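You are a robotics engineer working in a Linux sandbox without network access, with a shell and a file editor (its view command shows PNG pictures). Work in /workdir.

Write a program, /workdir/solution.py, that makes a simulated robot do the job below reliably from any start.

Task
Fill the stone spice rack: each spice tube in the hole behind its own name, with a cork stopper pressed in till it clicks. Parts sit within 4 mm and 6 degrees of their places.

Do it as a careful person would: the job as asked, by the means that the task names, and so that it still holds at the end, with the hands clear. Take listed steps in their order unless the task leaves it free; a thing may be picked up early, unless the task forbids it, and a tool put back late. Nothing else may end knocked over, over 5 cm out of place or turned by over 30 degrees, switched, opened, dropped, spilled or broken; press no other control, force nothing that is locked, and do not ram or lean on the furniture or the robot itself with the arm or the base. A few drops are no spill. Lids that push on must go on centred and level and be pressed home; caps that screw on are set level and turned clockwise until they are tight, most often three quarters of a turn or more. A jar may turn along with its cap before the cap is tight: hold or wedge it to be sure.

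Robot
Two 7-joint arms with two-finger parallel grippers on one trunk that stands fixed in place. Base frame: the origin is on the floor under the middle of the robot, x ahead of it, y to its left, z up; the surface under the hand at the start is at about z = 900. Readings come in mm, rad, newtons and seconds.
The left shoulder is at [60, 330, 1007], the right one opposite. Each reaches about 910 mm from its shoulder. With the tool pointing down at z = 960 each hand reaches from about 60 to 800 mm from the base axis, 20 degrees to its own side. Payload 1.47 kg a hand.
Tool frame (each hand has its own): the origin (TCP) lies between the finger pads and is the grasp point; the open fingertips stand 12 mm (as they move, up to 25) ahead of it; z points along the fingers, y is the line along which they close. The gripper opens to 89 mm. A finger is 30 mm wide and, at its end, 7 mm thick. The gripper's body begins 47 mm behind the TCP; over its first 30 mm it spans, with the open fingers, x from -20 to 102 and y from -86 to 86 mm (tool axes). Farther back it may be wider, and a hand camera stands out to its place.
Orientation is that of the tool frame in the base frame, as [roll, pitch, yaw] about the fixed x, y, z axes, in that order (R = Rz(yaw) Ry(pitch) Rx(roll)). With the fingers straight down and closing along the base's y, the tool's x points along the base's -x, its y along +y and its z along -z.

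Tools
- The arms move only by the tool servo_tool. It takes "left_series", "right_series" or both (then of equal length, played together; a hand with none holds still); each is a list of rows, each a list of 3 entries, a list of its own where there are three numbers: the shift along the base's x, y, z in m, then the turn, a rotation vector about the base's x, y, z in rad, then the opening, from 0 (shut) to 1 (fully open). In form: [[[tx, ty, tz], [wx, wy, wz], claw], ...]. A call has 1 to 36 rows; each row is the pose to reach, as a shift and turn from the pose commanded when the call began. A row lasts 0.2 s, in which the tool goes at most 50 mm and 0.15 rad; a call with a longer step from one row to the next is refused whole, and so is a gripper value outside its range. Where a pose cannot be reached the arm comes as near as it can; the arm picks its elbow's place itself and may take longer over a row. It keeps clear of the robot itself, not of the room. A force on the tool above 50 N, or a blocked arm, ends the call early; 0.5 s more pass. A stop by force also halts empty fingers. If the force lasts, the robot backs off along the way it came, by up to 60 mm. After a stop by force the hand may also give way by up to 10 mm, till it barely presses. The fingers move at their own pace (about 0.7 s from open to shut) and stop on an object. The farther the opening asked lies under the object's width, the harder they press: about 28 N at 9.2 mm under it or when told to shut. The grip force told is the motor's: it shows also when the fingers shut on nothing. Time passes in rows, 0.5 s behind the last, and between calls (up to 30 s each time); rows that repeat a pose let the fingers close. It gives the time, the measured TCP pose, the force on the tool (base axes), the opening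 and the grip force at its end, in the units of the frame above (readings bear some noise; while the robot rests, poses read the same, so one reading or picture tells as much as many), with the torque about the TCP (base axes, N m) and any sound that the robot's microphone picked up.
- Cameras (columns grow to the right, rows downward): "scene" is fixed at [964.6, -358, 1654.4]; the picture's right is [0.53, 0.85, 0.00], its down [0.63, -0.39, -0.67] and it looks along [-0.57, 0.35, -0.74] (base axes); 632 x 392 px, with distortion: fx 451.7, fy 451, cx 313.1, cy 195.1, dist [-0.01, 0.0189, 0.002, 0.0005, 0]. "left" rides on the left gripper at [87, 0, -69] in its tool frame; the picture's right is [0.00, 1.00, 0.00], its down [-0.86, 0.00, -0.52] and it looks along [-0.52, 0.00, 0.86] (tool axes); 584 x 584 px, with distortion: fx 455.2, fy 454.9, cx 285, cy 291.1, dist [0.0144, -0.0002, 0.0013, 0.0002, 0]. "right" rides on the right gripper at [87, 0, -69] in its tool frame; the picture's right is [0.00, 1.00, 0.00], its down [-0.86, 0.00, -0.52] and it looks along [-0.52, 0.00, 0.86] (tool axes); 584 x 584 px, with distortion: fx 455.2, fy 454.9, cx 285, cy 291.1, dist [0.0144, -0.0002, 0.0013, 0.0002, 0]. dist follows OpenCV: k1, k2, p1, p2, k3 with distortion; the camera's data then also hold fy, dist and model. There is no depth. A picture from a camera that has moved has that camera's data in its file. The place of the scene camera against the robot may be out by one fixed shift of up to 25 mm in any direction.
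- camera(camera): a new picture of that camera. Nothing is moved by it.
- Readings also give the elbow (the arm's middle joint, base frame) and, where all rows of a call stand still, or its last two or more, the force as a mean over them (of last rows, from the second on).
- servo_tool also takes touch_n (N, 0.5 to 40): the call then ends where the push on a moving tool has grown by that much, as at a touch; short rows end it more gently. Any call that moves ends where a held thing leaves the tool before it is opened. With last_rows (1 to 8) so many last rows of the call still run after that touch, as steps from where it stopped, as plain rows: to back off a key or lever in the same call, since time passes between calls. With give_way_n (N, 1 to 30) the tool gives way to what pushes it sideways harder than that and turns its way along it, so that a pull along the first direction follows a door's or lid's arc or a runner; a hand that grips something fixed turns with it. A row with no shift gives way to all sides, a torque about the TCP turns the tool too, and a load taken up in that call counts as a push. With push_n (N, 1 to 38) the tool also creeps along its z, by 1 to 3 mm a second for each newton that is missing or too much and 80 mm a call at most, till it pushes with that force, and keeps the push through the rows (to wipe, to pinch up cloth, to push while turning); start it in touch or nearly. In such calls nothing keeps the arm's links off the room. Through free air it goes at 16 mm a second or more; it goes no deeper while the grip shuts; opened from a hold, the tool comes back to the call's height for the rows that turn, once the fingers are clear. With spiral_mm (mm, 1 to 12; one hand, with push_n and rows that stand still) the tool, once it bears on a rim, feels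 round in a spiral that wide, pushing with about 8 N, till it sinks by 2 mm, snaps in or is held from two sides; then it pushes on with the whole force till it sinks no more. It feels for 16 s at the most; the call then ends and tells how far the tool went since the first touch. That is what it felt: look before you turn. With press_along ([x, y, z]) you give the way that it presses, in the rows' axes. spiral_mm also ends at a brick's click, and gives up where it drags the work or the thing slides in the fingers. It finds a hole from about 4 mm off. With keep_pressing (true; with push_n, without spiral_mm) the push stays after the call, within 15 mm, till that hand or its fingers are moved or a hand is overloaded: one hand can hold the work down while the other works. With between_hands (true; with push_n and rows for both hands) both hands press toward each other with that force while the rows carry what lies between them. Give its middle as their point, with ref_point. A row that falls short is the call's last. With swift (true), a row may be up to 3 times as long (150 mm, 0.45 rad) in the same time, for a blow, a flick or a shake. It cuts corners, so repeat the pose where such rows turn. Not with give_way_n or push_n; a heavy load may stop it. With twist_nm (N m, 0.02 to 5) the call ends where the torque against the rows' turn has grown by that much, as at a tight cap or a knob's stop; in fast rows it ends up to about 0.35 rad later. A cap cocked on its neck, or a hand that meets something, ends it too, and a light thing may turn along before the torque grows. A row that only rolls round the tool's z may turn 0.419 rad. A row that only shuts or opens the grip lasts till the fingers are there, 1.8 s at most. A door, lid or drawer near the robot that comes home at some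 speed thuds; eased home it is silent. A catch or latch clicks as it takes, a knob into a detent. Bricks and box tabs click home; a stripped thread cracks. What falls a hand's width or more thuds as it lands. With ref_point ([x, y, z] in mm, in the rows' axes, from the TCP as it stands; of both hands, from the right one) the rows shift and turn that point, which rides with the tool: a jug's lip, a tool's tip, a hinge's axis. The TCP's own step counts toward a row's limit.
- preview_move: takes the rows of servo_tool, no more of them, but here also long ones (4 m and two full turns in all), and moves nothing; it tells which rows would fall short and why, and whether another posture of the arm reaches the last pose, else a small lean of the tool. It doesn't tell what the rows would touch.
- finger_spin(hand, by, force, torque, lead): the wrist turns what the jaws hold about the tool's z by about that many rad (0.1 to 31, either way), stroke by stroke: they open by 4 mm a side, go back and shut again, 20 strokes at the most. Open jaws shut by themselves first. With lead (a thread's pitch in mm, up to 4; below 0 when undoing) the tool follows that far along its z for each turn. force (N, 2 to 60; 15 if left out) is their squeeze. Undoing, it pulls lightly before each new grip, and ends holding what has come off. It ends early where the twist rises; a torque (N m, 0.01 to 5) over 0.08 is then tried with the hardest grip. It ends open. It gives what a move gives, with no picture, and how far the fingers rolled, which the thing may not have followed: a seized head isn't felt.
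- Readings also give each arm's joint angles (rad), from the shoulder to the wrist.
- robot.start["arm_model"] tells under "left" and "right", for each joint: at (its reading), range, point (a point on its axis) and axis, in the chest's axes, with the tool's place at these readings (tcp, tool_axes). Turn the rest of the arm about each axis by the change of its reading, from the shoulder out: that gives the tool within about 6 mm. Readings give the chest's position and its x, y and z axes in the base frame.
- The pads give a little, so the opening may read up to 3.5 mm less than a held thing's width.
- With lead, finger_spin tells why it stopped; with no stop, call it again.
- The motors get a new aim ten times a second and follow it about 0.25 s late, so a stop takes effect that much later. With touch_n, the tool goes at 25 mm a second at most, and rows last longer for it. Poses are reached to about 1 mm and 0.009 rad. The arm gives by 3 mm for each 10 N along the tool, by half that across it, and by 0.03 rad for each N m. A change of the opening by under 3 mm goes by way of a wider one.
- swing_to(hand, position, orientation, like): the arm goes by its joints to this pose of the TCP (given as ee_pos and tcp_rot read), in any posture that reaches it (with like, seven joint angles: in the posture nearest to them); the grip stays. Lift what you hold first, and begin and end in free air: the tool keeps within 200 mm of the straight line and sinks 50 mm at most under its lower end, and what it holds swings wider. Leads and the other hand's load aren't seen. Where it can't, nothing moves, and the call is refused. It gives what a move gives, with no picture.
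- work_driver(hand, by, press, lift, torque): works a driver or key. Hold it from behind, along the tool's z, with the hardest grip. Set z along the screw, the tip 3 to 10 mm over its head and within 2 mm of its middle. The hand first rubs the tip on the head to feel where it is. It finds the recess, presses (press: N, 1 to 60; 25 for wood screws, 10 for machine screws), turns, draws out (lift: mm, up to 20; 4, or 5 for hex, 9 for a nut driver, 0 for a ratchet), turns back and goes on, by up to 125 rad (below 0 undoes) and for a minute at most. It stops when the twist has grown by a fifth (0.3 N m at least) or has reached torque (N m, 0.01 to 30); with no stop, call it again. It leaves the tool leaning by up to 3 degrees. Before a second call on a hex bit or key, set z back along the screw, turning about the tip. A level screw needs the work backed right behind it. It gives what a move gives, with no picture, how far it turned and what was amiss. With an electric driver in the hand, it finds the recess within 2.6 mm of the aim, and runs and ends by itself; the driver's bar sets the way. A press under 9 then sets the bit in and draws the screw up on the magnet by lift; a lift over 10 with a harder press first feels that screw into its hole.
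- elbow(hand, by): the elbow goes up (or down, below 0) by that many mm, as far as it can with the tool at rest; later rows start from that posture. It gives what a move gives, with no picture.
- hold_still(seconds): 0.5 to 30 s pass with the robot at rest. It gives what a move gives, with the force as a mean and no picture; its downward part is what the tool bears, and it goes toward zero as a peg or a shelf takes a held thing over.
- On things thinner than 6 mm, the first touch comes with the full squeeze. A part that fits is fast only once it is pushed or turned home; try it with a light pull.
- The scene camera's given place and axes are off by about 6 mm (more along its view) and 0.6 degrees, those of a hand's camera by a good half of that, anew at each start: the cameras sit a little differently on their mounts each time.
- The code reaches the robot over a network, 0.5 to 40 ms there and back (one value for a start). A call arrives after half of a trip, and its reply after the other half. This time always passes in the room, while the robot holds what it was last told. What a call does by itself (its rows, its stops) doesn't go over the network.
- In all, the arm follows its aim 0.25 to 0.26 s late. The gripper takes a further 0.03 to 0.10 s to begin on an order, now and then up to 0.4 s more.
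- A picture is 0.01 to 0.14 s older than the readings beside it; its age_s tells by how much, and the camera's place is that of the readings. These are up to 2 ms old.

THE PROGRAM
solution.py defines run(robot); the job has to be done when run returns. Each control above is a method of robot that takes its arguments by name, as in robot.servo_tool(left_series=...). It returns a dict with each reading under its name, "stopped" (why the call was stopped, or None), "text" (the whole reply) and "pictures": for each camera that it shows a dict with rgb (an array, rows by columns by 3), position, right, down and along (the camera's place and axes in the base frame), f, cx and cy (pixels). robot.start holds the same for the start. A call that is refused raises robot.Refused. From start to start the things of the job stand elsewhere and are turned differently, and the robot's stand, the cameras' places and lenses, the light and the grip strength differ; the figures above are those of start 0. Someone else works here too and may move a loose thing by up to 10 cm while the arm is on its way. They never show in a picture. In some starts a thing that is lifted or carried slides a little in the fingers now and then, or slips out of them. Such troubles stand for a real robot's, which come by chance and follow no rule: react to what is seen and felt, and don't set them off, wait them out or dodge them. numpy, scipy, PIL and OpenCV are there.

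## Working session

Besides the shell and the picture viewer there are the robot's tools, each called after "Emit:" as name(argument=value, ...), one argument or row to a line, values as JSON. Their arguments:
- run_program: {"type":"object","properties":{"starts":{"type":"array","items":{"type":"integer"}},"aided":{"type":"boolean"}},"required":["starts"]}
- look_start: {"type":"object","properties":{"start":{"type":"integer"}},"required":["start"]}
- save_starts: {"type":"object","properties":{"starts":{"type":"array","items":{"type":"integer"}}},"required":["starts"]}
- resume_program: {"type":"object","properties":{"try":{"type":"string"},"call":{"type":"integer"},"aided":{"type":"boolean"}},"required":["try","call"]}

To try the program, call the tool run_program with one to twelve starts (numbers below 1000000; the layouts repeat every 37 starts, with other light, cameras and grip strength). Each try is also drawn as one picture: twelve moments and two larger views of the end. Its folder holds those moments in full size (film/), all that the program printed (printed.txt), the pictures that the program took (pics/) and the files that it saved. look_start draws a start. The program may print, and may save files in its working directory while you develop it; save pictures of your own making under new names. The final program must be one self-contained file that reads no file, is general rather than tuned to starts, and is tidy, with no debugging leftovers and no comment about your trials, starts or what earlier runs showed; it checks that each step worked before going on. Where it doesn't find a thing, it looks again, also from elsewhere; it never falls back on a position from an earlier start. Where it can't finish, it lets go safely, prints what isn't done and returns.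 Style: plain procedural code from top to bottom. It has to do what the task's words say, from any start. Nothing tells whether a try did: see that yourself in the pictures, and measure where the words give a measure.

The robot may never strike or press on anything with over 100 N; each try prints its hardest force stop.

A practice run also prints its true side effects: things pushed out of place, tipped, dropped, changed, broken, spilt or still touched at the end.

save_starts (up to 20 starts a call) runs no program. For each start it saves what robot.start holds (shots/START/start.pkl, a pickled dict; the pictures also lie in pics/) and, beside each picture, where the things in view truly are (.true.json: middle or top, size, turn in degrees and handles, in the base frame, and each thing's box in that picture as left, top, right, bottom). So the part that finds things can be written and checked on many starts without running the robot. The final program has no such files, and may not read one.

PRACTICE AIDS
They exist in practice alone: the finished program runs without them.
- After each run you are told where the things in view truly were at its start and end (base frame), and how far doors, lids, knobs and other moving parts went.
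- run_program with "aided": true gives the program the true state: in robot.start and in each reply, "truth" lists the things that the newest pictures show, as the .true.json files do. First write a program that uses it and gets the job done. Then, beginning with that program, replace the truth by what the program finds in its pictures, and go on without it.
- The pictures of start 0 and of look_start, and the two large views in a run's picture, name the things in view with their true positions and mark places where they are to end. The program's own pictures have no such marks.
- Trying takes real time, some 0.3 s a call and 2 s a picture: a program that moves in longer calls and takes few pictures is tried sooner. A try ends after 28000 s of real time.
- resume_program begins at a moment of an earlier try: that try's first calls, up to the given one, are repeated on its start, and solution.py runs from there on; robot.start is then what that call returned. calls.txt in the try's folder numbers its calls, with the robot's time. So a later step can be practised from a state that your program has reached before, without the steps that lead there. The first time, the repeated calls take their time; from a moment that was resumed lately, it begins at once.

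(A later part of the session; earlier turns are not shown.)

```bash
cd /workdir && cat src/00_head.py src/10_camera.py src/15_shapes.py src/20_rack.py
```

```text
"""Fills the stone spice rack: each tube into the hole behind its name, then a cork pressed into each tube.

Lengths are in mm, angles in rad, places in the robot's base frame. The hands work leaning away from
the robot with their cameras on top: that gives them more reach, and the cameras look straight down.
A hand's attitude is a heading (the way it points, seen from above) and a tilt (from straight down).
"""
import itertools

import cv2
import numpy as np
from scipy.ndimage import gaussian_filter1d
from scipy.optimize import least_squares, linear_sum_assignment
from scipy.spatial.transform import Rotation

UP = np.array([0.0, 0.0, 1.0])
TABLE = 900.0

# The rack, in its own frame.
LABELS = {"cinnamon": (150, 90, 35), "cloves": (220, 40, 35), "star anise": (125, 60, 160),
          "cardamom": (55, 140, 75), "orange peel": (245, 125, 45), "allspice": (50, 110, 190),
          "ginger": (245, 205, 70)}
RACK_HALF = np.array([157.5, 37.5])
RACK_TOP = TABLE + 38
PITCH = 43.0
HOLES = np.array([(PITCH * k, 14.2) for k in range(-3, 4)])
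HOLE_RADIUS = 14.3
HOLE_FLOOR = TABLE + 8
STRIP = (-34.8, -6.1)
LABEL_HALF = 20.0

# The parts. band: radius, lower and upper height and top bevel of what shows best (a tube's label, a cork's head).
# grip: the height at which the tool's axis crosses the part's; ahead: how far that lies ahead of the TCP.
# seat: the height of the part's foot when it is in place. open, loose: finger gaps to take it and to let go.
TUBE = {"radius": 13.5, "height": 110.0, "band": (13.6, 41.5, 86.0, 0.0), "grip": 88.0, "ahead": 7.0,
        "seat": HOLE_FLOOR, "open": 36.0, "loose": 33.0}
CORK = {"radius": 15.0, "height": 27.0, "band": (15.0, 15.7, 26.0, 1.25), "grip": 20.5, "ahead": 15.5,
        "seat": HOLE_FLOOR + 97, "open": 42.0, "loose": 36.0}
TALLEST = CORK["seat"] + CORK["height"]
POT_RADIUS, POT_TOP, POT_HANDLE = 118.0, TABLE + 150, 45.0

# The robot.
SHOULDERS = {"left": np.array([60.0, 330.0, 1007.0]), "right": np.array([60.0, -330.0, 1007.0])}
WRIST_BEHIND, WRIST_ASIDE, ARM_SPAN = 247.0, 76.0, 632.0
FULL_GAP = 89.0
CAMERA_AT = np.array([87.0, 0.0, -69.0])
CAMERA_AXES = np.array([[0, -0.8556, -0.5176], [1, 0, 0], [0, -0.5176, 0.8556]])
LOOK_TILT = np.radians(31)
HAND_BOXES = [((-28, -55, -80), (28, 55, -47)), ((-38, -55, -160), (38, 55, -80)),
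              ((-60, -40, -125), (-28, 40, -85)), ((28, -30, -110), (110, 30, -58)),
              ((-48, -48, -300), (48, 48, -160))]
FREE_HEIGHT = TABLE + 190
CARRY_HEIGHT = TABLE + 240
SURVEY_HEIGHT = TABLE + 340
TILTS = np.radians([6, 13, 19, 25, 31, 37, 43, 49, 55, 60])
HEADINGS = np.radians(np.arange(-150, 151, 4))


class Setback(Exception):
    """A step did not work out; the program looks again and goes on from what it finds."""


def finger_boxes(gap):
    """One finger with its links as boxes in the tool frame."""
    inner, tip = gap / 2, np.sqrt(55.0 ** 2 - (gap / 2 - 9) ** 2) - 29.9
    return [((-15, inner, tip - 8), (15, inner + 7, tip)),
            ((-16, inner, tip - 48), (16, inner + 13.5, tip - 8)),
            ((-19, inner, tip - 62), (19, inner + 32, tip - 42)),
            ((-12, inner + 10, tip - 85), (12, 60 + 0.6 * inner, tip - 55))]
# ---------------------------------------------------------------- pictures


def flat(angle):
    return np.array([np.cos(angle), np.sin(angle), 0.0])


def at_height(point, z):
    return np.array([point[0], point[1], z], float)


def wrap(angle):
    return (angle + np.pi) % (2 * np.pi) - np.pi


def make_view(picture, mount=np.zeros(6), gap=None):
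    """A picture with its camera; mount is the camera's shift and turn from its given place."""
    u, _, vt = np.linalg.svd(np.stack([picture["right"], picture["down"], picture["along"]], 1).astype(float))
    rgb = np.asarray(picture["rgb"], np.float32)
    view = {"given": (np.array(picture["position"], float), u @ vt),
            "K": np.array([[picture["f"], 0, picture["cx"]], [0, picture.get("fy", picture["f"]), picture["cy"]],
                           [0, 0, 1.0]]),
            "dist": np.array(picture.get("dist", np.zeros(5)), float),
            "rgb": rgb, "log": np.log(cv2.GaussianBlur(rgb, (0, 0), 0.7) + 14),
            "free": np.ones(rgb.shape[:2], np.float32)}
    view["free"][[0, 1, -2, -1]] = view["free"][:, [0, 1, -2, -1]] = 0
    view = remount(view, mount)
    if gap is not None:
        mask_fingers(view, gap)
    return view


def remount(view, mount):
    place, axes = view["given"]
    return {**view, "mount": mount, "at": place + axes @ mount[:3],
            "axes": axes @ Rotation.from_rotvec(mount[3:]).as_matrix()}


def project(view, points):
    q = (np.asarray(points, float) - view["at"]) @ view["axes"]
    depth = np.maximum(q[..., 2], 1e-3)
    x, y = np.clip(q[..., 0] / depth, -1.6, 1.6), np.clip(q[..., 1] / depth, -1.6, 1.6)
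    k1, k2, p1, p2, k3 = view["dist"]
    r2 = np.minimum(x * x + y * y, 1.5)
    gain = 1 + r2 * (k1 + r2 * (k2 + r2 * k3))
    u = x * gain + 2 * p1 * x * y + p2 * (r2 + 2 * x * x)
    v = y * gain + p1 * (r2 + 2 * y * y) + 2 * p2 * x * y
    return np.stack([u, v], -1) * np.diag(view["K"])[:2] + view["K"][:2, 2]


def onto_plane(view, pixels, z):
    """Where the rays of these pixels meet the level plane at height z."""
    plain = cv2.undistortPoints(np.asarray(pixels, float).reshape(-1, 1, 2), view["K"], view["dist"]).reshape(-1, 2)
    rays = np.c_[plain, np.ones(len(plain))] @ view["axes"].T
    return view["at"] + rays * ((z - view["at"][2]) / rays[:, 2])[:, None]


def read_pixels(image, pixels):
    listed = np.zeros((-(-pixels[..., 0].size // 1024) * 1024, 2), np.float32)
    listed[:pixels[..., 0].size] = pixels.reshape(-1, 2)
    values = cv2.remap(image, listed.reshape(-1, 1024, 2), None, cv2.INTER_LINEAR)
    return values.reshape((-1,) + image.shape[2:])[:pixels[..., 0].size].reshape(pixels.shape[:-1] + image.shape[2:])


def sample(view, layer, points):
    return read_pixels(view[layer], project(view, points))


def level_grid(middle, span, step, z):
    ticks = np.arange(-span, span + step / 2, step)
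    x, y = np.meshgrid(middle[0] + ticks, middle[1] + ticks, indexing="ij")
    return np.stack([x, y, np.full_like(x, z)], -1)


def blank_out(view, corners, margin=3):
    """Marks the outline of these points as hidden."""
    hull = cv2.convexHull(np.round(project(view, corners)).astype(np.int32))
    cv2.fillConvexPoly(view["free"], hull, 0)
    cv2.polylines(view["free"], [hull], True, 0, 2 * margin)


def mask_fingers(view, gap):
    place, axes = view["given"]
    tool = axes @ CAMERA_AXES.T
    tcp = place - tool @ CAMERA_AT
    for low, high in finger_boxes(gap):
        for side in (1, -1):
            corners = np.array(list(itertools.product(*zip(low, high)))) * [1, side, 1]
            blank_out(view, tcp + corners @ tool.T, 3 if view["mount"].any() else 24)


def find_edges(view, points, normals, reach, sign=0):
    """Shift along each normal to the strongest edge (sign: +1 grows brighter, 0 any change), and its strength."""
    steps = np.linspace(-reach - 0.5, reach + 0.5, int(8 * reach) + 5)
    pixels = project(view, points[:, None] + steps[:, None] * normals[:, None])
    slope = gaussian_filter1d(read_pixels(view["log"], pixels), 1.0, axis=1, order=1, mode="nearest")
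    slope /= np.linalg.norm(pixels[:, -1] - pixels[:, 0], axis=1)[:, None, None] / (len(steps) - 1) + 1e-6
    slope = sign * slope.mean(2) if sign else np.sqrt((slope ** 2).mean(2))
    best = 1 + np.argmax(slope[:, 1:-1] * (1 - 0.4 * (steps[1:-1] / reach) ** 2), 1)
    before, peak, after = (slope[np.arange(len(points)), best + k] for k in (-1, 0, 1))
    fine = np.clip(0.5 * (before - after) / np.minimum(before - 2 * peak + after, -1e-6), -1, 1)
    shift = steps[best] + fine * (steps[1] - steps[0])
    seen = read_pixels(view["free"], pixels).min(1) > 0.99
    return shift, np.where(seen, np.maximum(peak, 1e-3), 0)


def shifted_sum(layer, offsets, step):
    """For each cell, the sum of the layer at these offsets (mm) from it."""
    cells = np.round(np.asarray(offsets)[:, :2] / step).astype(int)
    pad = np.abs(cells).max() + 1
    wide = cv2.copyMakeBorder(layer, pad, pad, pad, pad, cv2.BORDER_CONSTANT, value=0)
    total = np.zeros_like(layer)
    for i, j in cells + pad:
        total += wide[i:i + layer.shape[0], j:j + layer.shape[1]]
    return total


def tint(rgb):
    """Colour without brightness: a vector whose direction is the hue and whose length the saturation."""
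    r, g, b = np.moveaxis(rgb / (rgb.max(-1, keepdims=True) + 8), -1, 0)
    return (r - (g + b) / 2) + 1j * 0.866 * (g - b)


def like_label(rgb, name):
    """0 to 1: how well colours fit the label of this spice."""
    seen, wanted = tint(rgb), tint(np.array(LABELS[name], float))
    hue = np.exp(-(np.angle(seen * np.conj(wanted)) / 0.35) ** 2)
    return (hue * np.clip((np.abs(seen) - 0.12) / 0.15, 0, 1)).astype(np.float32)


def colour_gap(seen, wanted, cast=0.0):
    """How much two colours differ; their brightness counts for less than their hue."""
    miss = np.log(np.asarray(seen, float) + 25) - np.log(np.asarray(wanted, float) + 25) - cast
    shade = miss.mean(-1, keepdims=True)
    return ((miss - shade) ** 2).sum(-1) + 0.5 * shade[..., 0] ** 2


def name_colours(colours, names):
    """Gives each colour one of the names; the light's strength and cast are fitted along with it."""
    seen, wanted = np.asarray(colours, float), np.array([LABELS[name] for name in names], float)
    cast = np.log(seen + 25).mean(0) - np.log(wanted + 25).mean(0)
    return [names[k] for k in linear_sum_assignment(colour_gap(seen[:, None], wanted[None], cast))[1]]
# ---------------------------------------------------------------- round things in pictures


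def unit(vector):
    return vector / (np.linalg.norm(vector, axis=-1, keepdims=True) + 1e-9)


def flat_ring(count):
    angles = np.arange(count) * 2 * np.pi / count
    return np.c_[np.cos(angles), np.sin(angles), np.zeros(count)]


def ring_map(views, grid, radius, faint=0.04):
    """For each cell of a level grid, how clearly (0 to 1) the views show a circle of this radius round it."""
    step = grid[1, 0, 0] - grid[0, 0, 0]
    ticks = np.arange(-int(radius / step) - 3, int(radius / step) + 4) * step
    spoke = ticks[:, None] + 1j * ticks[None]
    ring = np.exp(-((np.abs(spoke) - radius) / step) ** 2)
    ring /= ring.sum()
    facing = ring * np.exp(2j * np.angle(spoke))
    total, in_view = 0, 0
    for view in views:
        pixels = project(view, grid)
        image = cv2.GaussianBlur(read_pixels(view["log"], pixels), (0, 0), 0.6)
        free = cv2.erode(read_pixels(view["free"], pixels), np.ones((3, 3)))
        slope = np.gradient(image, axis=0) + 1j * np.gradient(image, axis=1)
        edge = (slope ** 2).mean(2)
        edge *= free / (np.abs(edge) + faint ** 2)
        total += sum(cv2.filter2D(np.float32(part(edge)), -1, part(facing), borderType=cv2.BORDER_CONSTANT)
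                     for part in (np.real, np.imag))
        in_view += cv2.filter2D(free, -1, ring, borderType=cv2.BORDER_CONSTANT)
    return total / np.maximum(in_view + 0.1, 0.6)


def peaks(score, grid, least, apart, count):
    """The places of the highest scores, no two of them close together."""
    score, found = score.copy(), []
    while len(found) < count and score.max() > least:
        cell = np.unravel_index(np.argmax(score), score.shape)
        found.append(grid[cell])
        score[np.linalg.norm(grid - grid[cell], axis=-1) < apart] = -np.inf
    return found


def band_outline(eye, foot, axis, radius, low, high, bevel):
    """Points on the outline of a band round an axis, each with the direction that crosses the outline there.

    The outline is the upper circle, the near halves of the lower circle and of the bevel, and the two sides.
    """
    to_eye = eye - foot - axis * ((eye - foot) @ axis)
    near, distance = unit(to_eye + 1e-6), np.linalg.norm(to_eye)
    edge = np.arccos(min(radius / max(distance, 1e-6), 1.0))
    arcs = [(radius, high, angle, 0) for angle in np.arange(48) * np.pi / 24]
    if bevel:
        arcs += [(radius - bevel, high + bevel, angle, 0) for angle in np.linspace(-1.2, 1.2, 13)]
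    if distance > radius + 4:
        arcs += [(radius, low, angle, 0) for angle in np.linspace(-edge, edge, 21)]
        arcs += [(radius, z, angle, 1) for z in np.arange(low + 5, high - 4, 6) for angle in (edge, -edge)]
    radii, heights, angles, upright = np.array(arcs).T[..., None]
    spokes = np.cos(angles) * near + np.sin(angles) * np.cross(axis, near)
    points = foot + radii * spokes + heights * axis
    return points, unit(np.cross(points - eye, np.where(upright, axis, np.cross(axis, spokes))))


def outline_score(view, points, across):
    """How strongly (0 to 1) the picture shows edges at these points; leading axes of points are kept."""
    half = across * np.linalg.norm(points - view["at"], axis=-1, keepdims=True) / view["K"][0, 0]
    one, two = project(view, points + half), project(view, points - half)
    contrast = np.linalg.norm(read_pixels(view["log"], one) - read_pixels(view["log"], two), axis=-1)
    free = read_pixels(view["free"], one)
    return (contrast / (contrast + 0.15) * free).sum(-1) / (free.sum(-1) + 0.1 * free.shape[-1])


def fit_outline(views, shape, pose_of, start, reaches, spread):
    """Moves a band (shape: radius, low, high, bevel) onto the edges in the views.

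    pose_of turns the numbers that are fitted into the band's foot and axis; spread is how far each may stray.
    Gives the numbers and the share of the outline in view that lies on an edge.
    """
    numbers, share = np.array(start, float), 0.0
    for reach in reaches:
        foot, axis = pose_of(numbers)
        marks, in_view = [], 0
        for view in views:
            points, across = band_outline(view["at"], foot, axis, *shape)
            shift, strength = find_edges(view, points, across, reach)
            marks.append(np.c_[points - foot, across, shift][strength > 0.015])
            in_view += (strength > 0).sum()
        marks = np.vstack(marks)
        if len(marks) < 15:
            return numbers, 0.0

        def misses(trial):
            new_foot, new_axis = pose_of(trial)
            moved = new_foot - foot + np.cross(np.cross(axis, new_axis), marks[:, :3])
            return np.r_[(moved * marks[:, 3:6]).sum(1) - marks[:, 6], 0.2 * (trial - start) / spread]

        fit = least_squares(misses, numbers, loss="cauchy", f_scale=reach / 4, x_scale=spread)
        numbers, share = fit.x, (np.abs(fit.fun[:len(marks)]) < 0.45).sum() / in_view
    return numbers, share


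def fit_standing(views, shape, foot, reaches=(2.0, 1.0, 0.7), rise=0.01):
    """Refines the foot of an upright thing (rise: how unsure its height is); also gives the share that fits."""
    return fit_outline(views, shape, lambda place: (place, UP), foot, reaches, np.array([5.0, 5.0, rise]))
# ---------------------------------------------------------------- seeing the rack


def on_body(pose, local, z):
    """Base-frame points of a thing that lies flat at pose (x, y, heading)."""
    local = np.asarray(local, float)
    return at_height(pose, z) + local[..., :1] * flat(pose[2]) + local[..., 1:2] * flat(pose[2] + np.pi / 2)


def hole_place(pose, hole, z=RACK_TOP):
    return on_body(pose, HOLES[hole], z)


def rack_outline(empty_holes):
    """Points and normals of the edges on the rack's top that grow brighter along the normal."""
    ring = flat_ring(24)[:, :2]
    points = [HOLES[k] + HOLE_RADIUS * ring for k in empty_holes]
    normals = [ring] * len(points)
    along, across = np.arange(-146, 147, 4.0), np.linspace(-30.5, -10.5, 7)
    for y, sign in ((STRIP[1], -1), (STRIP[0], 1)):
        points.append(np.c_[along, np.full_like(along, y)])
        normals.append(np.tile([0, sign], (len(along), 1)))
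    for x, _ in HOLES:
        for side in (1, -1):
            points.append(np.c_[np.full_like(across, x + side * LABEL_HALF), across])
            normals.append(np.tile([side, 0], (len(across), 1)))
    kinds = np.concatenate([np.full(len(p), 0 if k < len(empty_holes) else 1 if k < len(empty_holes) + 2 else 2)
                            for k, p in enumerate(points)])
    return np.vstack(points), np.vstack(normals).astype(float), kinds


def search_rack(view, middle, span, names=None):
    """The rack's rough pose, from its grey top and its row of labels."""
    step = 3.0
    grid = level_grid(middle, span + 160, step, RACK_TOP)
    rgb, free = sample(view, "rgb", grid), sample(view, "free", grid)
    colour, bright = tint(rgb), rgb.max(-1)
    wood = np.abs(colour) > 0.2
    if wood.sum() < 50:
        return np.array([middle[0], middle[1], 0.0])
    wood_tint = np.median(colour[wood].real) + 1j * np.median(colour[wood].imag)
    stone = np.clip(3 - 4 * np.abs(colour) / abs(wood_tint), 0, 1) * (bright < 0.85 * np.median(bright[wood]))
    stone = ((stone - 0.3) * free).astype(np.float32)
    unlike_wood = np.clip(np.abs(np.angle(colour * np.conj(wood_tint))) / 0.3 - 0.3, 0, 1)
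    labels = {name: like_label(rgb, name) * unlike_wood * free for name in LABELS}
    layers = [labels[name] for name in names] if names else [np.max(list(labels.values()), 0)] * 7
    layers = [layer.astype(np.float32) for layer in layers]
    top = [(x, y) for x in np.linspace(-152, 152, 15) for y in (0, 33)]
    beside = [(x, 46) for x in np.linspace(-150, 150, 8)] + [(x, y) for x in (-166, 166) for y in (0, 15, 30)]
    label = np.array([(x, y) for x in (-15, 0, 15) for y in (-28, -11)])
    best = (-np.inf, None)
    for heading in np.radians(np.arange(0, 360, 2.5)):
        origin = (0, 0, heading)
        score = shifted_sum(stone, on_body(origin, top, 0), step)
        score -= 0.5 * shifted_sum(stone, on_body(origin, beside, 0), step)
        for (x, _), layer in zip(HOLES, layers):
            score += shifted_sum(layer, on_body(origin, label + [x, 0], 0), step)
        cell = np.unravel_index(np.argmax(score), score.shape)
        if score[cell] > best[0]:
            best = (score[cell], np.array([*grid[cell][:2], heading]))
    return best[1]


def rack_misses(view, pose, marks):
    """How far (mm) each marked edge pixel lies from its place on the rack."""
    pixels, local, normals, _ = marks
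    return ((onto_plane(view, pixels, RACK_TOP) - on_body(pose, local, RACK_TOP))
            * on_body((0, 0, pose[2]), normals, 0)).sum(1)


def fit_rack(view, start, empty_holes, trust=0.0):
    """Refines the pose on the edges of holes and labels: pose, edge marks, share of the edges in view that fit.

    With trust, the pose is held toward the one given, so that a small piece of the rack is enough.
    A camera that hasn't been calibrated may show the rack a little too large or too small.
    """
    local, normals, kinds = rack_outline(empty_holes)
    stiffness = np.r_[trust * np.array([1, 1, 300]), 0.5, 0.5, 0.5, 1e3 if view["mount"].any() else 20]
    first = numbers = np.r_[start, 0, 0, 0, 0]
    for reach in (2.0, 1.2) if trust else (7.0, 4.0, 2.0, 1.2):
        points = on_body(numbers, local * (1 + numbers[6]), RACK_TOP)
        towards = on_body((0, 0, numbers[2]), normals, 0)
        shift, strength = find_edges(view, points, towards, reach, 1)
        good = strength > 0.03
        if good.sum() < (8 if trust else 40):
            return numbers[:3], None, 0.0
        marks = (project(view, points + shift[:, None] * towards)[good], local[good], normals[good], kinds[good])
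        leverage = (marks[1] * marks[2]).sum(1)
        fit = least_squares(lambda v: np.r_[rack_misses(view, v, marks) - v[3:6][marks[3]] - v[6] * leverage,
                                            stiffness * (v - first)],
                            numbers, loss="cauchy", f_scale=reach / 4, x_scale=[1, 1, 0.01, 1, 1, 1, 0.01])
        numbers = fit.x
    close = np.abs(fit.fun[:good.sum()]) < 0.6
    pinned = trust > 0 or (np.abs(marks[2][close, 0]) > 0.7).sum() >= 12
    return numbers[:3], tuple(m[close] for m in marks), pinned * close.sum() / (strength > 0).sum()


def label_colours(view, pose):
    """The colour of each label on the rack; None where it is hidden."""
    patch = np.array([(x, y) for x in np.linspace(-16, 16, 9) for y in (-31.5, -30, -11, -9.5)])
    colours = []
    for x, _ in HOLES:
        points = on_body(pose, patch + [x, 0], RACK_TOP)
        seen = sample(view, "free", points) > 0.99
        colours.append(np.median(sample(view, "rgb", points)[seen], 0) if seen.sum() > 10 else None)
    return colours


def solve_mount(sightings, pose):
    """The camera's error on its mount and the rack's pose that agree with all sightings, and the misfit in mm."""
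    def misses(v):
        parts = [(rack_misses(remount(view, v[:6]), v[6:9], marks) - v[9 + 3 * k:12 + 3 * k][marks[3]])
                 * 250 / (view["at"][2] - RACK_TOP) for k, (view, marks) in enumerate(sightings)]
        return np.concatenate(parts + [v[:3] * 0.05, v[3:6] * 30, v[9:] * 0.5])

    extra = 3 * len(sightings)
    start = np.r_[np.zeros(6), pose, np.zeros(extra)]
    scale = np.r_[1, 1, 1, 0.003, 0.003, 0.003, 1, 1, 0.005, np.ones(extra)]
    fit = least_squares(misses, start, x_scale=scale)
    fit = least_squares(misses, fit.x, x_scale=scale, loss="soft_l1", f_scale=0.2)
    return fit.x[:6], fit.x[6:9], float(np.sqrt(np.mean(fit.fun[:-6 - extra] ** 2)))
```

```bash
cd /workdir && cat src/30_motion.py src/40_seeing.py
```

```text
# ---------------------------------------------------------------- moving


def tool_axes(heading, tilt):
    x = np.cos(tilt) * flat(heading) + np.sin(tilt) * UP
    z = np.sin(tilt) * flat(heading) - np.cos(tilt) * UP
    return np.stack([x, np.cross(z, x), z], 1)


def attitude(axes):
    """Heading and tilt of these tool axes."""
    return np.arctan2(axes[0, 1], -axes[1, 1]), np.arctan2(axes[2, 0], -axes[2, 2])


def bearing(hand, place):
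    return np.arctan2(place[1] - SHOULDERS[hand][1], place[0] - SHOULDERS[hand][0])


def stretch(hand, place, pointing):
    """How far the arm has to span for a TCP at this place with the fingers pointing this way."""
    to_wrist = place - WRIST_BEHIND * pointing - SHOULDERS[hand]
    along = (to_wrist * pointing).sum(-1)
    return np.hypot(along, np.sqrt(np.maximum((to_wrist ** 2).sum(-1) - along ** 2, 0)) - WRIST_ASIDE)


def within_reach(hand, place, axes):
    """The place, drawn toward the shoulder as far as the arm's span requires."""
    for _ in range(200):
        if stretch(hand, place, axes[:, 2]) <= ARM_SPAN:
            break
        place = place - 3 * flat(bearing(hand, place - WRIST_BEHIND * axes[:, 2]))
    return place


def order(job, control, **arguments):
    reply = getattr(job["robot"], control)(**arguments)
    job["now"].update(reply)
    log_reply(job, control, arguments, reply)
    return reply


def hand_pose(job, hand):
    return (np.array(job["now"][hand + "_ee_pos"], float),
            Rotation.from_euler("xyz", job["now"][hand + "_tcp_rot"]).as_matrix())


def finger_gap(job, hand):
    return job["now"][hand + "_finger_gap"]


def play(job, hand, shifts, turns, **options):
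    rows = [[(shift / 1000).tolist(), turn.tolist(), job["gap"][hand] / FULL_GAP] for shift, turn in zip(shifts, turns)]
    reply = order(job, "servo_tool", **{hand + "_series": rows}, **options)
    job["clicked"] |= "snap" in reply["text"] or "click" in reply["text"]
    return reply


def stay(job, hand, rows=1, **options):
    return play(job, hand, np.zeros((rows, 3)), np.zeros((rows, 3)), **options)


def set_gap(job, hand, gap):
    job["gap"][hand] = gap
    stay(job, hand)


def move(job, hand, path, axes=None, step=45.0, settle=1, **options):
    """Takes the TCP along the path while it turns to the axes (if given). Tells whether it got through unstopped."""
    place, now = hand_pose(job, hand)
    corners = np.vstack([place, path])
    distances = np.r_[0, np.cumsum(np.linalg.norm(np.diff(corners, axis=0), axis=1) + 1e-6)]
    first, last = np.array(attitude(now)), np.array(attitude(now if axes is None else axes))
    count = int(max(distances[-1] / step, np.linalg.norm(last - first) / 0.125)) + 1
    shares = np.minimum(np.arange(1, count + settle + 1) / count, 1)
    places = np.stack([np.interp(shares * distances[-1], distances, line) for line in corners.T], 1)
    for rows in np.array_split(np.arange(len(shares)), len(shares) // 24 + 1):
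        place, now = hand_pose(job, hand)
        turns = [Rotation.from_matrix(tool_axes(*(first + share * (last - first))) @ now.T).as_rotvec()
                 for share in shares[rows]]
        if play(job, hand, places[rows] - place, np.array(turns) * (axes is not None), **options)["stopped"]:
            return False
    return True


def is_at(job, hand, place, axes, slack):
    now_place, now_axes = hand_pose(job, hand)
    return (np.linalg.norm(now_place - place) < slack
            and Rotation.from_matrix(now_axes @ axes.T).magnitude() < 0.01 * slack)


def check_hold(job, hand):
    """Raises a setback if the hand has lost what it held."""
    held = job["held"][hand]
    if held and finger_gap(job, hand) < 2 * held["part"]["radius"] - 6:
        job["held"][hand] = None
        forget(job, held["thing"])
        raise Setback("a part slipped out of the fingers")


def reach(job, hand, path, axes, slack=3.0, **options):
    """Moves through free air and makes sure that the hand gets there with its load."""
    path = np.atleast_2d(path)
    for _ in range(3):
        move(job, hand, path, axes, **options)
        check_hold(job, hand)
        if is_at(job, hand, path[-1], axes, slack):
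            return
        if np.linalg.norm(job["now"][hand + "_ft_force"]) > 4:
            break
        path = path[min(np.argmin(np.linalg.norm(path - hand_pose(job, hand)[0], axis=1)) + 1, len(path) - 1):]
    raise Setback(f"the {hand} hand was held up on its way")


def way_up(hand, place, axes, height):
    """The path from a place straight up to a height; it bends toward the shoulder where the arm's reach ends."""
    return np.array([within_reach(hand, at_height(place, z), axes)
                     for z in np.linspace(place[2], max(height, place[2]), 9)])


def safe_height(job, hand):
    held = job["held"][hand]
    return CARRY_HEIGHT if held and held["part"] is TUBE else FREE_HEIGHT


def rise(job, hand):
    place, axes = hand_pose(job, hand)
    if place[2] < safe_height(job, hand) - 3:
        move(job, hand, way_up(hand, place, axes, safe_height(job, hand))[1:], step=25, settle=0)
        check_hold(job, hand)


def travel(job, hand, place, axes):
    """Goes to a pose above everything that stands on the table, with the other hand out of the way."""
    other = "left" if hand == "right" else "right"
    if job["working"] == other:
        park(job, other)
    job["working"] = hand
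    rise(job, hand)
    reach(job, hand, within_reach(hand, at_height(place, max(place[2], safe_height(job, hand))), axes), axes, 5.0)
    raise_elbow(job, hand)


def raise_elbow(job, hand):
    """Brings the elbow back over the line from shoulder to wrist when it has swung out."""
    place, axes = hand_pose(job, hand)
    sideways = flat(bearing(hand, place - WRIST_BEHIND * axes[:, 2]) + np.pi / 2)
    if abs((job["now"][hand + "_elbow"] - SHOULDERS[hand]) @ sideways) > 110:
        order(job, "elbow", hand=hand, by=150)


def parking_place(hand):
    return SHOULDERS[hand] * [1, 0.95, 1] + [380, 0, 210]


def park(job, hand):
    job["working"] = None
    rise(job, hand)
    move(job, hand, parking_place(hand), tool_axes(0, LOOK_TILT), settle=0)


def unfold(job, hand):
    """Swings the arm to its parking place, elbow up and camera on top."""
    order(job, "swing_to", hand=hand, position=parking_place(hand).tolist(), like=[0, -0.7, 0, 2.1, 0, 1.4, 0],
          orientation=Rotation.from_matrix(tool_axes(0, LOOK_TILT)).as_euler("xyz").tolist())
    raise_elbow(job, hand)
# ---------------------------------------------------------------- finding the things


def standing(job, part=None):
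    """The tubes and corks whose place is known, other than those in a hand."""
    held = [id(grip["thing"]) for grip in job["held"].values() if grip]
    return [thing for thing in job["things"] if id(thing) not in held and part in (None, thing["part"])]


def loose(job, part):
    return [thing for thing in standing(job, part) if thing["hole"] is None]


def in_hole(job, part, hole):
    return next((thing for thing in standing(job, part) if thing["hole"] == hole), None)


def forget(job, thing):
    job["things"] = [other for other in job["things"] if other is not thing]


def set_rack(job, pose):
    job["rack"] = pose
    for thing in standing(job):
        if thing["hole"] is not None:
            thing["foot"] = hole_place(pose, thing["hole"], thing["part"]["seat"])


def look(job, hand):
    picture = job["robot"].camera(camera=hand)["pictures"][hand]
    log_picture(job, hand, picture)
    return make_view(picture, job["mount"][hand], finger_gap(job, hand))


def look_at(job, hand, point, height, heading=None, tilt=LOOK_TILT):
    """A picture with this point in its middle, as far as the arm reaches; height is that of the TCP."""
    axes = tool_axes(bearing(hand, point) if heading is None else heading,
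                     held_tilt(job, hand) if job["held"][hand] else tilt)
    camera, sight = axes @ CAMERA_AT, axes @ CAMERA_AXES[:, 2]
    travel(job, hand, point - camera + sight * (height + camera[2] - point[2]) / sight[2], axes)
    stay(job, hand)
    return look(job, hand)


def without(view, job, things, rack=False):
    """The view with these things, what the hands hold and, if asked, the rack marked as hidden."""
    view = {**view, "free": view["free"].copy()}
    rods = [(thing["part"], thing["foot"], UP) for thing in things]
    rods += [(held["part"], *held_pose(job, hand)) for hand, held in job["held"].items() if held]
    for part, foot, axis in rods:
        ring = (part["radius"] + 1) * flat_ring(12)
        blank_out(view, np.vstack([foot + ring, foot + ring + part["height"] * axis]))
    if rack:
        corners = RACK_HALF * [(1, 1), (1, -1), (-1, 1), (-1, -1)]
        blank_out(view, np.vstack([on_body(job["rack"], corners, z) for z in (TABLE, RACK_TOP)]))
    return view


def racked(job):
    return [thing for thing in standing(job) if thing["hole"] is not None]


def empty_holes(job):
    return [hole for hole in range(7) if not in_hole(job, TUBE, hole)]


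def labels_agree(view, pose, names):
    """Whether the labels in view fit their names better than those of their neighbours."""
    colours = label_colours(view, pose)
    shown = [k for k in range(7) if colours[k] is not None]
    misfit = [np.mean([min(colour_gap(colours[k], LABELS[names[k + shift]]), 1.0) if 0 <= k + shift < 7 else 0.5
                       for k in shown] or [0]) for shift in (0, -2, -1, 1, 2)]
    return np.argmin(misfit) == 0


def check_rack(job, view, trust=0.0):
    """Refines the rack's pose if the view shows the rack where it was; gives the edge marks, or None."""
    view = without(view, job, standing(job, TUBE))
    pose, marks, share = fit_rack(view, job["rack"], empty_holes(job), trust)
    log("check_rack", pose - job["rack"], round(share, 2), 0 if marks is None else len(marks[0]))
    if share < 0.65 or not labels_agree(view, pose, job["names"]):
        return None
    set_rack(job, pose)
    return marks


def find_rack(job, hand):
    """Looks for the rack from high up, from several places if need be; reads its labels the first time."""
    middle = at_height(job["rack"] if job["names"] else (600, 0), RACK_TOP)
    for shift in ((0, 0), (0, 130), (0, -130), (130, 0), (-100, 0), (0, 260), (0, -260)):
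        view = look_at(job, hand, middle + at_height(shift, 0), SURVEY_HEIGHT)
        rough = search_rack(without(view, job, []), middle + at_height(shift, 0), 200, job["names"])
        best = (0, None, None)
        for slip in (0, 1, -1, 2, -2):
            pose = rough + PITCH * slip * flat(rough[2])
            tubes = [{**thing, "foot": hole_place(pose, thing["hole"], thing["part"]["seat"])} for thing in racked(job)]
            clear = without(view, job, tubes)
            pose, marks, share = fit_rack(clear, pose, empty_holes(job))
            colours = label_colours(clear, pose)
            names = job["names"] or (all(c is not None for c in colours) and name_colours(colours, list(LABELS)))
            log("find_rack", slip, pose, round(share, 2), bool(names), marks and len(marks[0]))
            if share > 0.65 and len(marks[0]) > best[0] and names and labels_agree(clear, pose, names):
                best = (len(marks[0]), pose, names)
        if best[2]:
            job["names"] = best[2]
            set_rack(job, best[1])
            log_truth(job, "rack", best[1])
            return
    raise Setback("the rack is not to be seen")


def calibrate(job, hand):
    """Works out how the hand's camera sits on its mount from pictures of the rack taken in several attitudes."""
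    stations = [(0, 130, 0.0, 31), (0, 0, 0.8, 35), (90, 0, 0.3, 43), (-90, 0, -0.2, 22), (0, 0, -0.8, 35),
                (30, 40, -0.4, 45)]
    sightings = []
    for along, higher, turn, tilt in stations * 4:
        before = job["rack"]
        point = on_body(before, (along, 0), RACK_TOP)
        view = look_at(job, hand, point, FREE_HEIGHT + higher, bearing(hand, point) + turn, np.radians(tilt))
        marks = check_rack(job, view)
        if marks is not None:
            sightings.append((view, marks))
        else:
            find_rack(job, hand)
        if np.linalg.norm((job["rack"] - before) * [1, 1, 150]) > 14:
            sightings = []
        if len(sightings) >= len(stations):
            mount, pose, misfit = solve_mount(sightings, job["rack"])
            log("mount", hand, mount[:3], np.degrees(mount[3:]), round(misfit, 2))
            if misfit < 0.7:
                job["mount"][hand] = mount
                set_rack(job, pose)
                log_truth(job, "rack", pose)
                return
            sightings.pop(0)
    raise Setback(f"the {hand} camera could not be checked against the rack")


def tube_colour(views, foot, others):
    """The colour of a tube's label, or None if no view shows its outside."""
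    radius, low, high, _ = TUBE["band"]
    seen = []
    for view in views:
        spokes = np.tile(flat_ring(36), (7, 1))
        points = foot + radius * spokes + np.repeat(np.linspace(low + 10, high - 10, 7), 36)[:, None] * UP
        rays = unit(view["at"] - points)
        shown = ((rays * spokes).sum(1) > 0.08) & (sample(view, "free", points) > 0.99)
        for other in others:
            for z in np.linspace(low, high, 6) + other[2]:
                crossing = points + rays * ((z - points[:, 2]) / rays[:, 2])[:, None]
                shown &= (z < points[:, 2]) | (np.linalg.norm((crossing - other)[:, :2], axis=1) > radius + 2)
        seen += list(sample(view, "rgb", points)[shown])
    return np.median(seen, 0) if len(seen) > 25 else None


def spot_tubes(views, middle, span):
    """The feet of upright tubes that at least two of the views agree on, the clearest first."""
    found = []
    grid = level_grid(middle, span, 1.25, HOLE_FLOOR + TUBE["band"][2] - 4)
    for top in peaks(ring_map(views, grid, TUBE["band"][0]), grid, 0.25, 24, 24):
        foot, share = fit_standing(views, TUBE["band"], at_height(top, HOLE_FLOOR - 4), (4.0, 2.5, 1.5), rise=4.0)
        shares = sorted(fit_standing([view], TUBE["band"], foot, (1.5,))[1] for view in views)
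        log("spot_tube", foot, round(share, 2), np.round(shares, 2)) if shares[-2] > 0.3 else 0
        if share > 0.42 and shares[-2] > 0.4 and all(np.linalg.norm(foot - other) > 22 for _, other in found):
            found.append((share, at_height(foot, HOLE_FLOOR if foot[2] > TABLE + 1 else TABLE)))
    return [foot for _, foot in sorted(found, key=lambda pair: -pair[0])]


def find_tubes(job):
    """Finds the tubes that are not in the rack yet and tells them apart by their labels."""
    names = [name for name in job["names"] if all(thing.get("name") != name for thing in racked(job))]
    middle = np.mean([thing["foot"] for thing in loose(job, TUBE)] or [(550, 250, 0)], 0)
    views = []
    for shift in ((0, 30), (-60, -70), (70, -40), (-80, 40), (40, -150), (130, 40), (-120, -120), (0, -280)):
        view = look_at(job, "left", at_height(middle[:2] + shift, TABLE), SURVEY_HEIGHT - 50)
        views = views[-2:] + [without(view, job, racked(job), rack=True)]
        feet = spot_tubes(views, middle, 280)[:len(names)] if len(views) > 1 else []
        colours = [tube_colour(views, foot, [other for other in feet if other is not foot]) for foot in feet]
        if len(feet) == len(names) and all(colour is not None for colour in colours):
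            job["things"] = racked(job) + loose(job, CORK)
            for name, foot, colour in zip(name_colours(colours, names), feet, colours):
                job["things"].append({"part": TUBE, "name": name, "foot": foot, "hole": None, "colour": colour})
                log_truth(job, name + " tube", foot, colour)
            job["sockets"] = [foot for foot in feet if foot[2] > TABLE] + job["sockets"][:7]
            return
        middle = np.mean(feet, 0) if feet else middle
    raise Setback("not all tubes are to be seen")


def woody(view, points):
    """The share of these points, of those in view, that show the warm colours of wood and cork."""
    colour, free = tint(sample(view, "rgb", points)), sample(view, "free", points)
    return (free * (np.abs(colour) > 0.13) * (np.abs(np.angle(colour) - 0.4) < 0.55)).sum() / (free.sum() + 1e-6)


def spot_corks(job, view, middle, span):
    """The feet of the corks that stand on the table round this point."""
    view = without(view, job, standing(job, TUBE) + racked(job), rack=True)
    grid = level_grid(middle, span, 1.25, TABLE + CORK["band"][2])
    found = []
    for top in peaks(ring_map([view], grid, CORK["radius"]), grid, 0.45, 26, 14):
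        foot, share = fit_standing([view], CORK["band"], at_height(top, TABLE))
        log("spot_cork", foot, round(share, 2), woody(view, top + 8 * flat_ring(12)), woody(view, foot + 30 * flat_ring(24)))
        if share > 0.4 and woody(view, top + 8 * flat_ring(12)) > 0.7 and woody(view, foot + 30 * flat_ring(24)) > 0.5:
            found.append(foot)
    return found


def note_corks(job, view, middle, span):
    """Brings the list of corks up to date with what this view shows."""
    feet = spot_corks(job, view, middle, span)
    clear = without(view, job, standing(job, TUBE) + racked(job), rack=True)
    for cork in loose(job, CORK):
        rim = cork["foot"] + CORK["height"] * UP + CORK["radius"] * flat_ring(12)
        if any(np.linalg.norm(foot - cork["foot"]) < 25 for foot in feet):
            cork["foot"] = feet.pop(int(np.argmin([np.linalg.norm(foot - cork["foot"]) for foot in feet])))
        elif np.abs(rim - middle)[:, :2].max() < span and sample(clear, "free", rim).min() > 0.99:
            forget(job, cork)
    job["things"] += [{"part": CORK, "foot": foot, "hole": None} for foot in feet]


def note_pots(job, views):
    """Notes big round things, so that the hands keep away from them."""
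    grid = level_grid((700, -200), 520, 2.5, TABLE)
    clear = [without(view, job, standing(job), rack=True) for view in views]
    for middle in peaks(ring_map(clear, grid, POT_RADIUS), grid, 0.28, 2 * POT_RADIUS, 3):
        others = np.array([thing["foot"] for thing in standing(job)] + job["pots"] + [at_height(job["rack"], TABLE)])
        if np.linalg.norm(others - middle, axis=1).min() > POT_RADIUS and middle[0] > others[:, 0].min():
            job["pots"].append(middle)
            log("pot", middle)


def find_corks(job):
    """Looks over the table until it has found a cork for each tube that lacks one."""
    wanted = sum(not in_hole(job, CORK, hole) for hole in range(7))
    views = []
    for spot in ((600, -290), (470, -270), (600, -60), (700, -330), (480, -430), (480, -60), (560, 170)):
        views.append(look_at(job, "right" if spot[1] < 0 else "left", at_height(spot, TABLE), SURVEY_HEIGHT))
        note_corks(job, views[-1], at_height(spot, TABLE), 340)
        if len(views) > 1 and len(loose(job, CORK)) >= wanted:
            break
    note_pots(job, views)
    log_truth(job, "cork", [cork["foot"] for cork in loose(job, CORK)])
    if not loose(job, CORK):
        raise Setback("no cork is to be seen")


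def held_pose(job, hand):
    """Foot and axis of what the hand holds."""
    place, axes = hand_pose(job, hand)
    return place + axes @ job["held"][hand]["foot"], axes @ job["held"][hand]["axis"]


def see_held(job, hand, view):
    """Checks how the part lies between the fingers, and corrects that where it has clearly slid or turned."""
    held = job["held"][hand]
    part, (place, axes), (foot, axis) = held["part"], hand_pose(job, hand), held_pose(job, hand)
    ways = np.array([np.cross(axis, axes[:, 1]), axes[:, 1], axis])

    def pose_of(slide):
        leaning = axis * np.cos(slide[3]) + ways[0] * np.sin(slide[3])
        return foot + slide[:3] @ ways + part["grip"] * (axis - leaning), leaning

    def polished(start):
        slide = fit_outline([view], part["band"], pose_of, start, (0.9, 0.5), np.array([1, 0.5, 0.5, 0.01]))[0]
        return outline_score(view, *band_outline(view["at"], *pose_of(slide), *part["band"])), slide

    score, slide = polished(np.zeros(4))
    shifts = np.array([(x, slide[1], z) for x in np.arange(-9, 9.1, 0.5) for z in np.arange(-15, 6.1, 1.5)])
    starts = []
    for lean in np.radians(np.arange(-20, 21, 2)):
        points, across = band_outline(view["at"], *pose_of(np.array([0, 0, 0, lean])), *part["band"])
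        scores = outline_score(view, points[::2] + (shifts @ ways)[:, None], across[::2])
        starts.append((scores.max() - 0.1 * abs(lean), *shifts[scores.argmax()], lean))
    best, moved = max((polished(np.array(start[1:])) for start in sorted(starts)[-4:]),
                      key=lambda fit: fit[0] - 0.1 * abs(fit[1][3]))
    log("see_held", slide[:3], round(np.degrees(slide[3]), 1), round(score, 2), "|", moved[:3], round(np.degrees(moved[3]), 1), round(best, 2))
    log_held(job, hand)
    if best > score + 0.06:
        slide = moved
    foot_now, axis_now = pose_of(slide)
    if np.linalg.norm((foot_now - foot) @ ways.T * [1, 0, 0.4]) > 1.5 and max(score, best) > 0.35:
        held["foot"], held["axis"] = (foot_now - place) @ axes * [1, 0, 1], unit(axis_now @ axes * [1, 0, 1])
        log("SLID")
```

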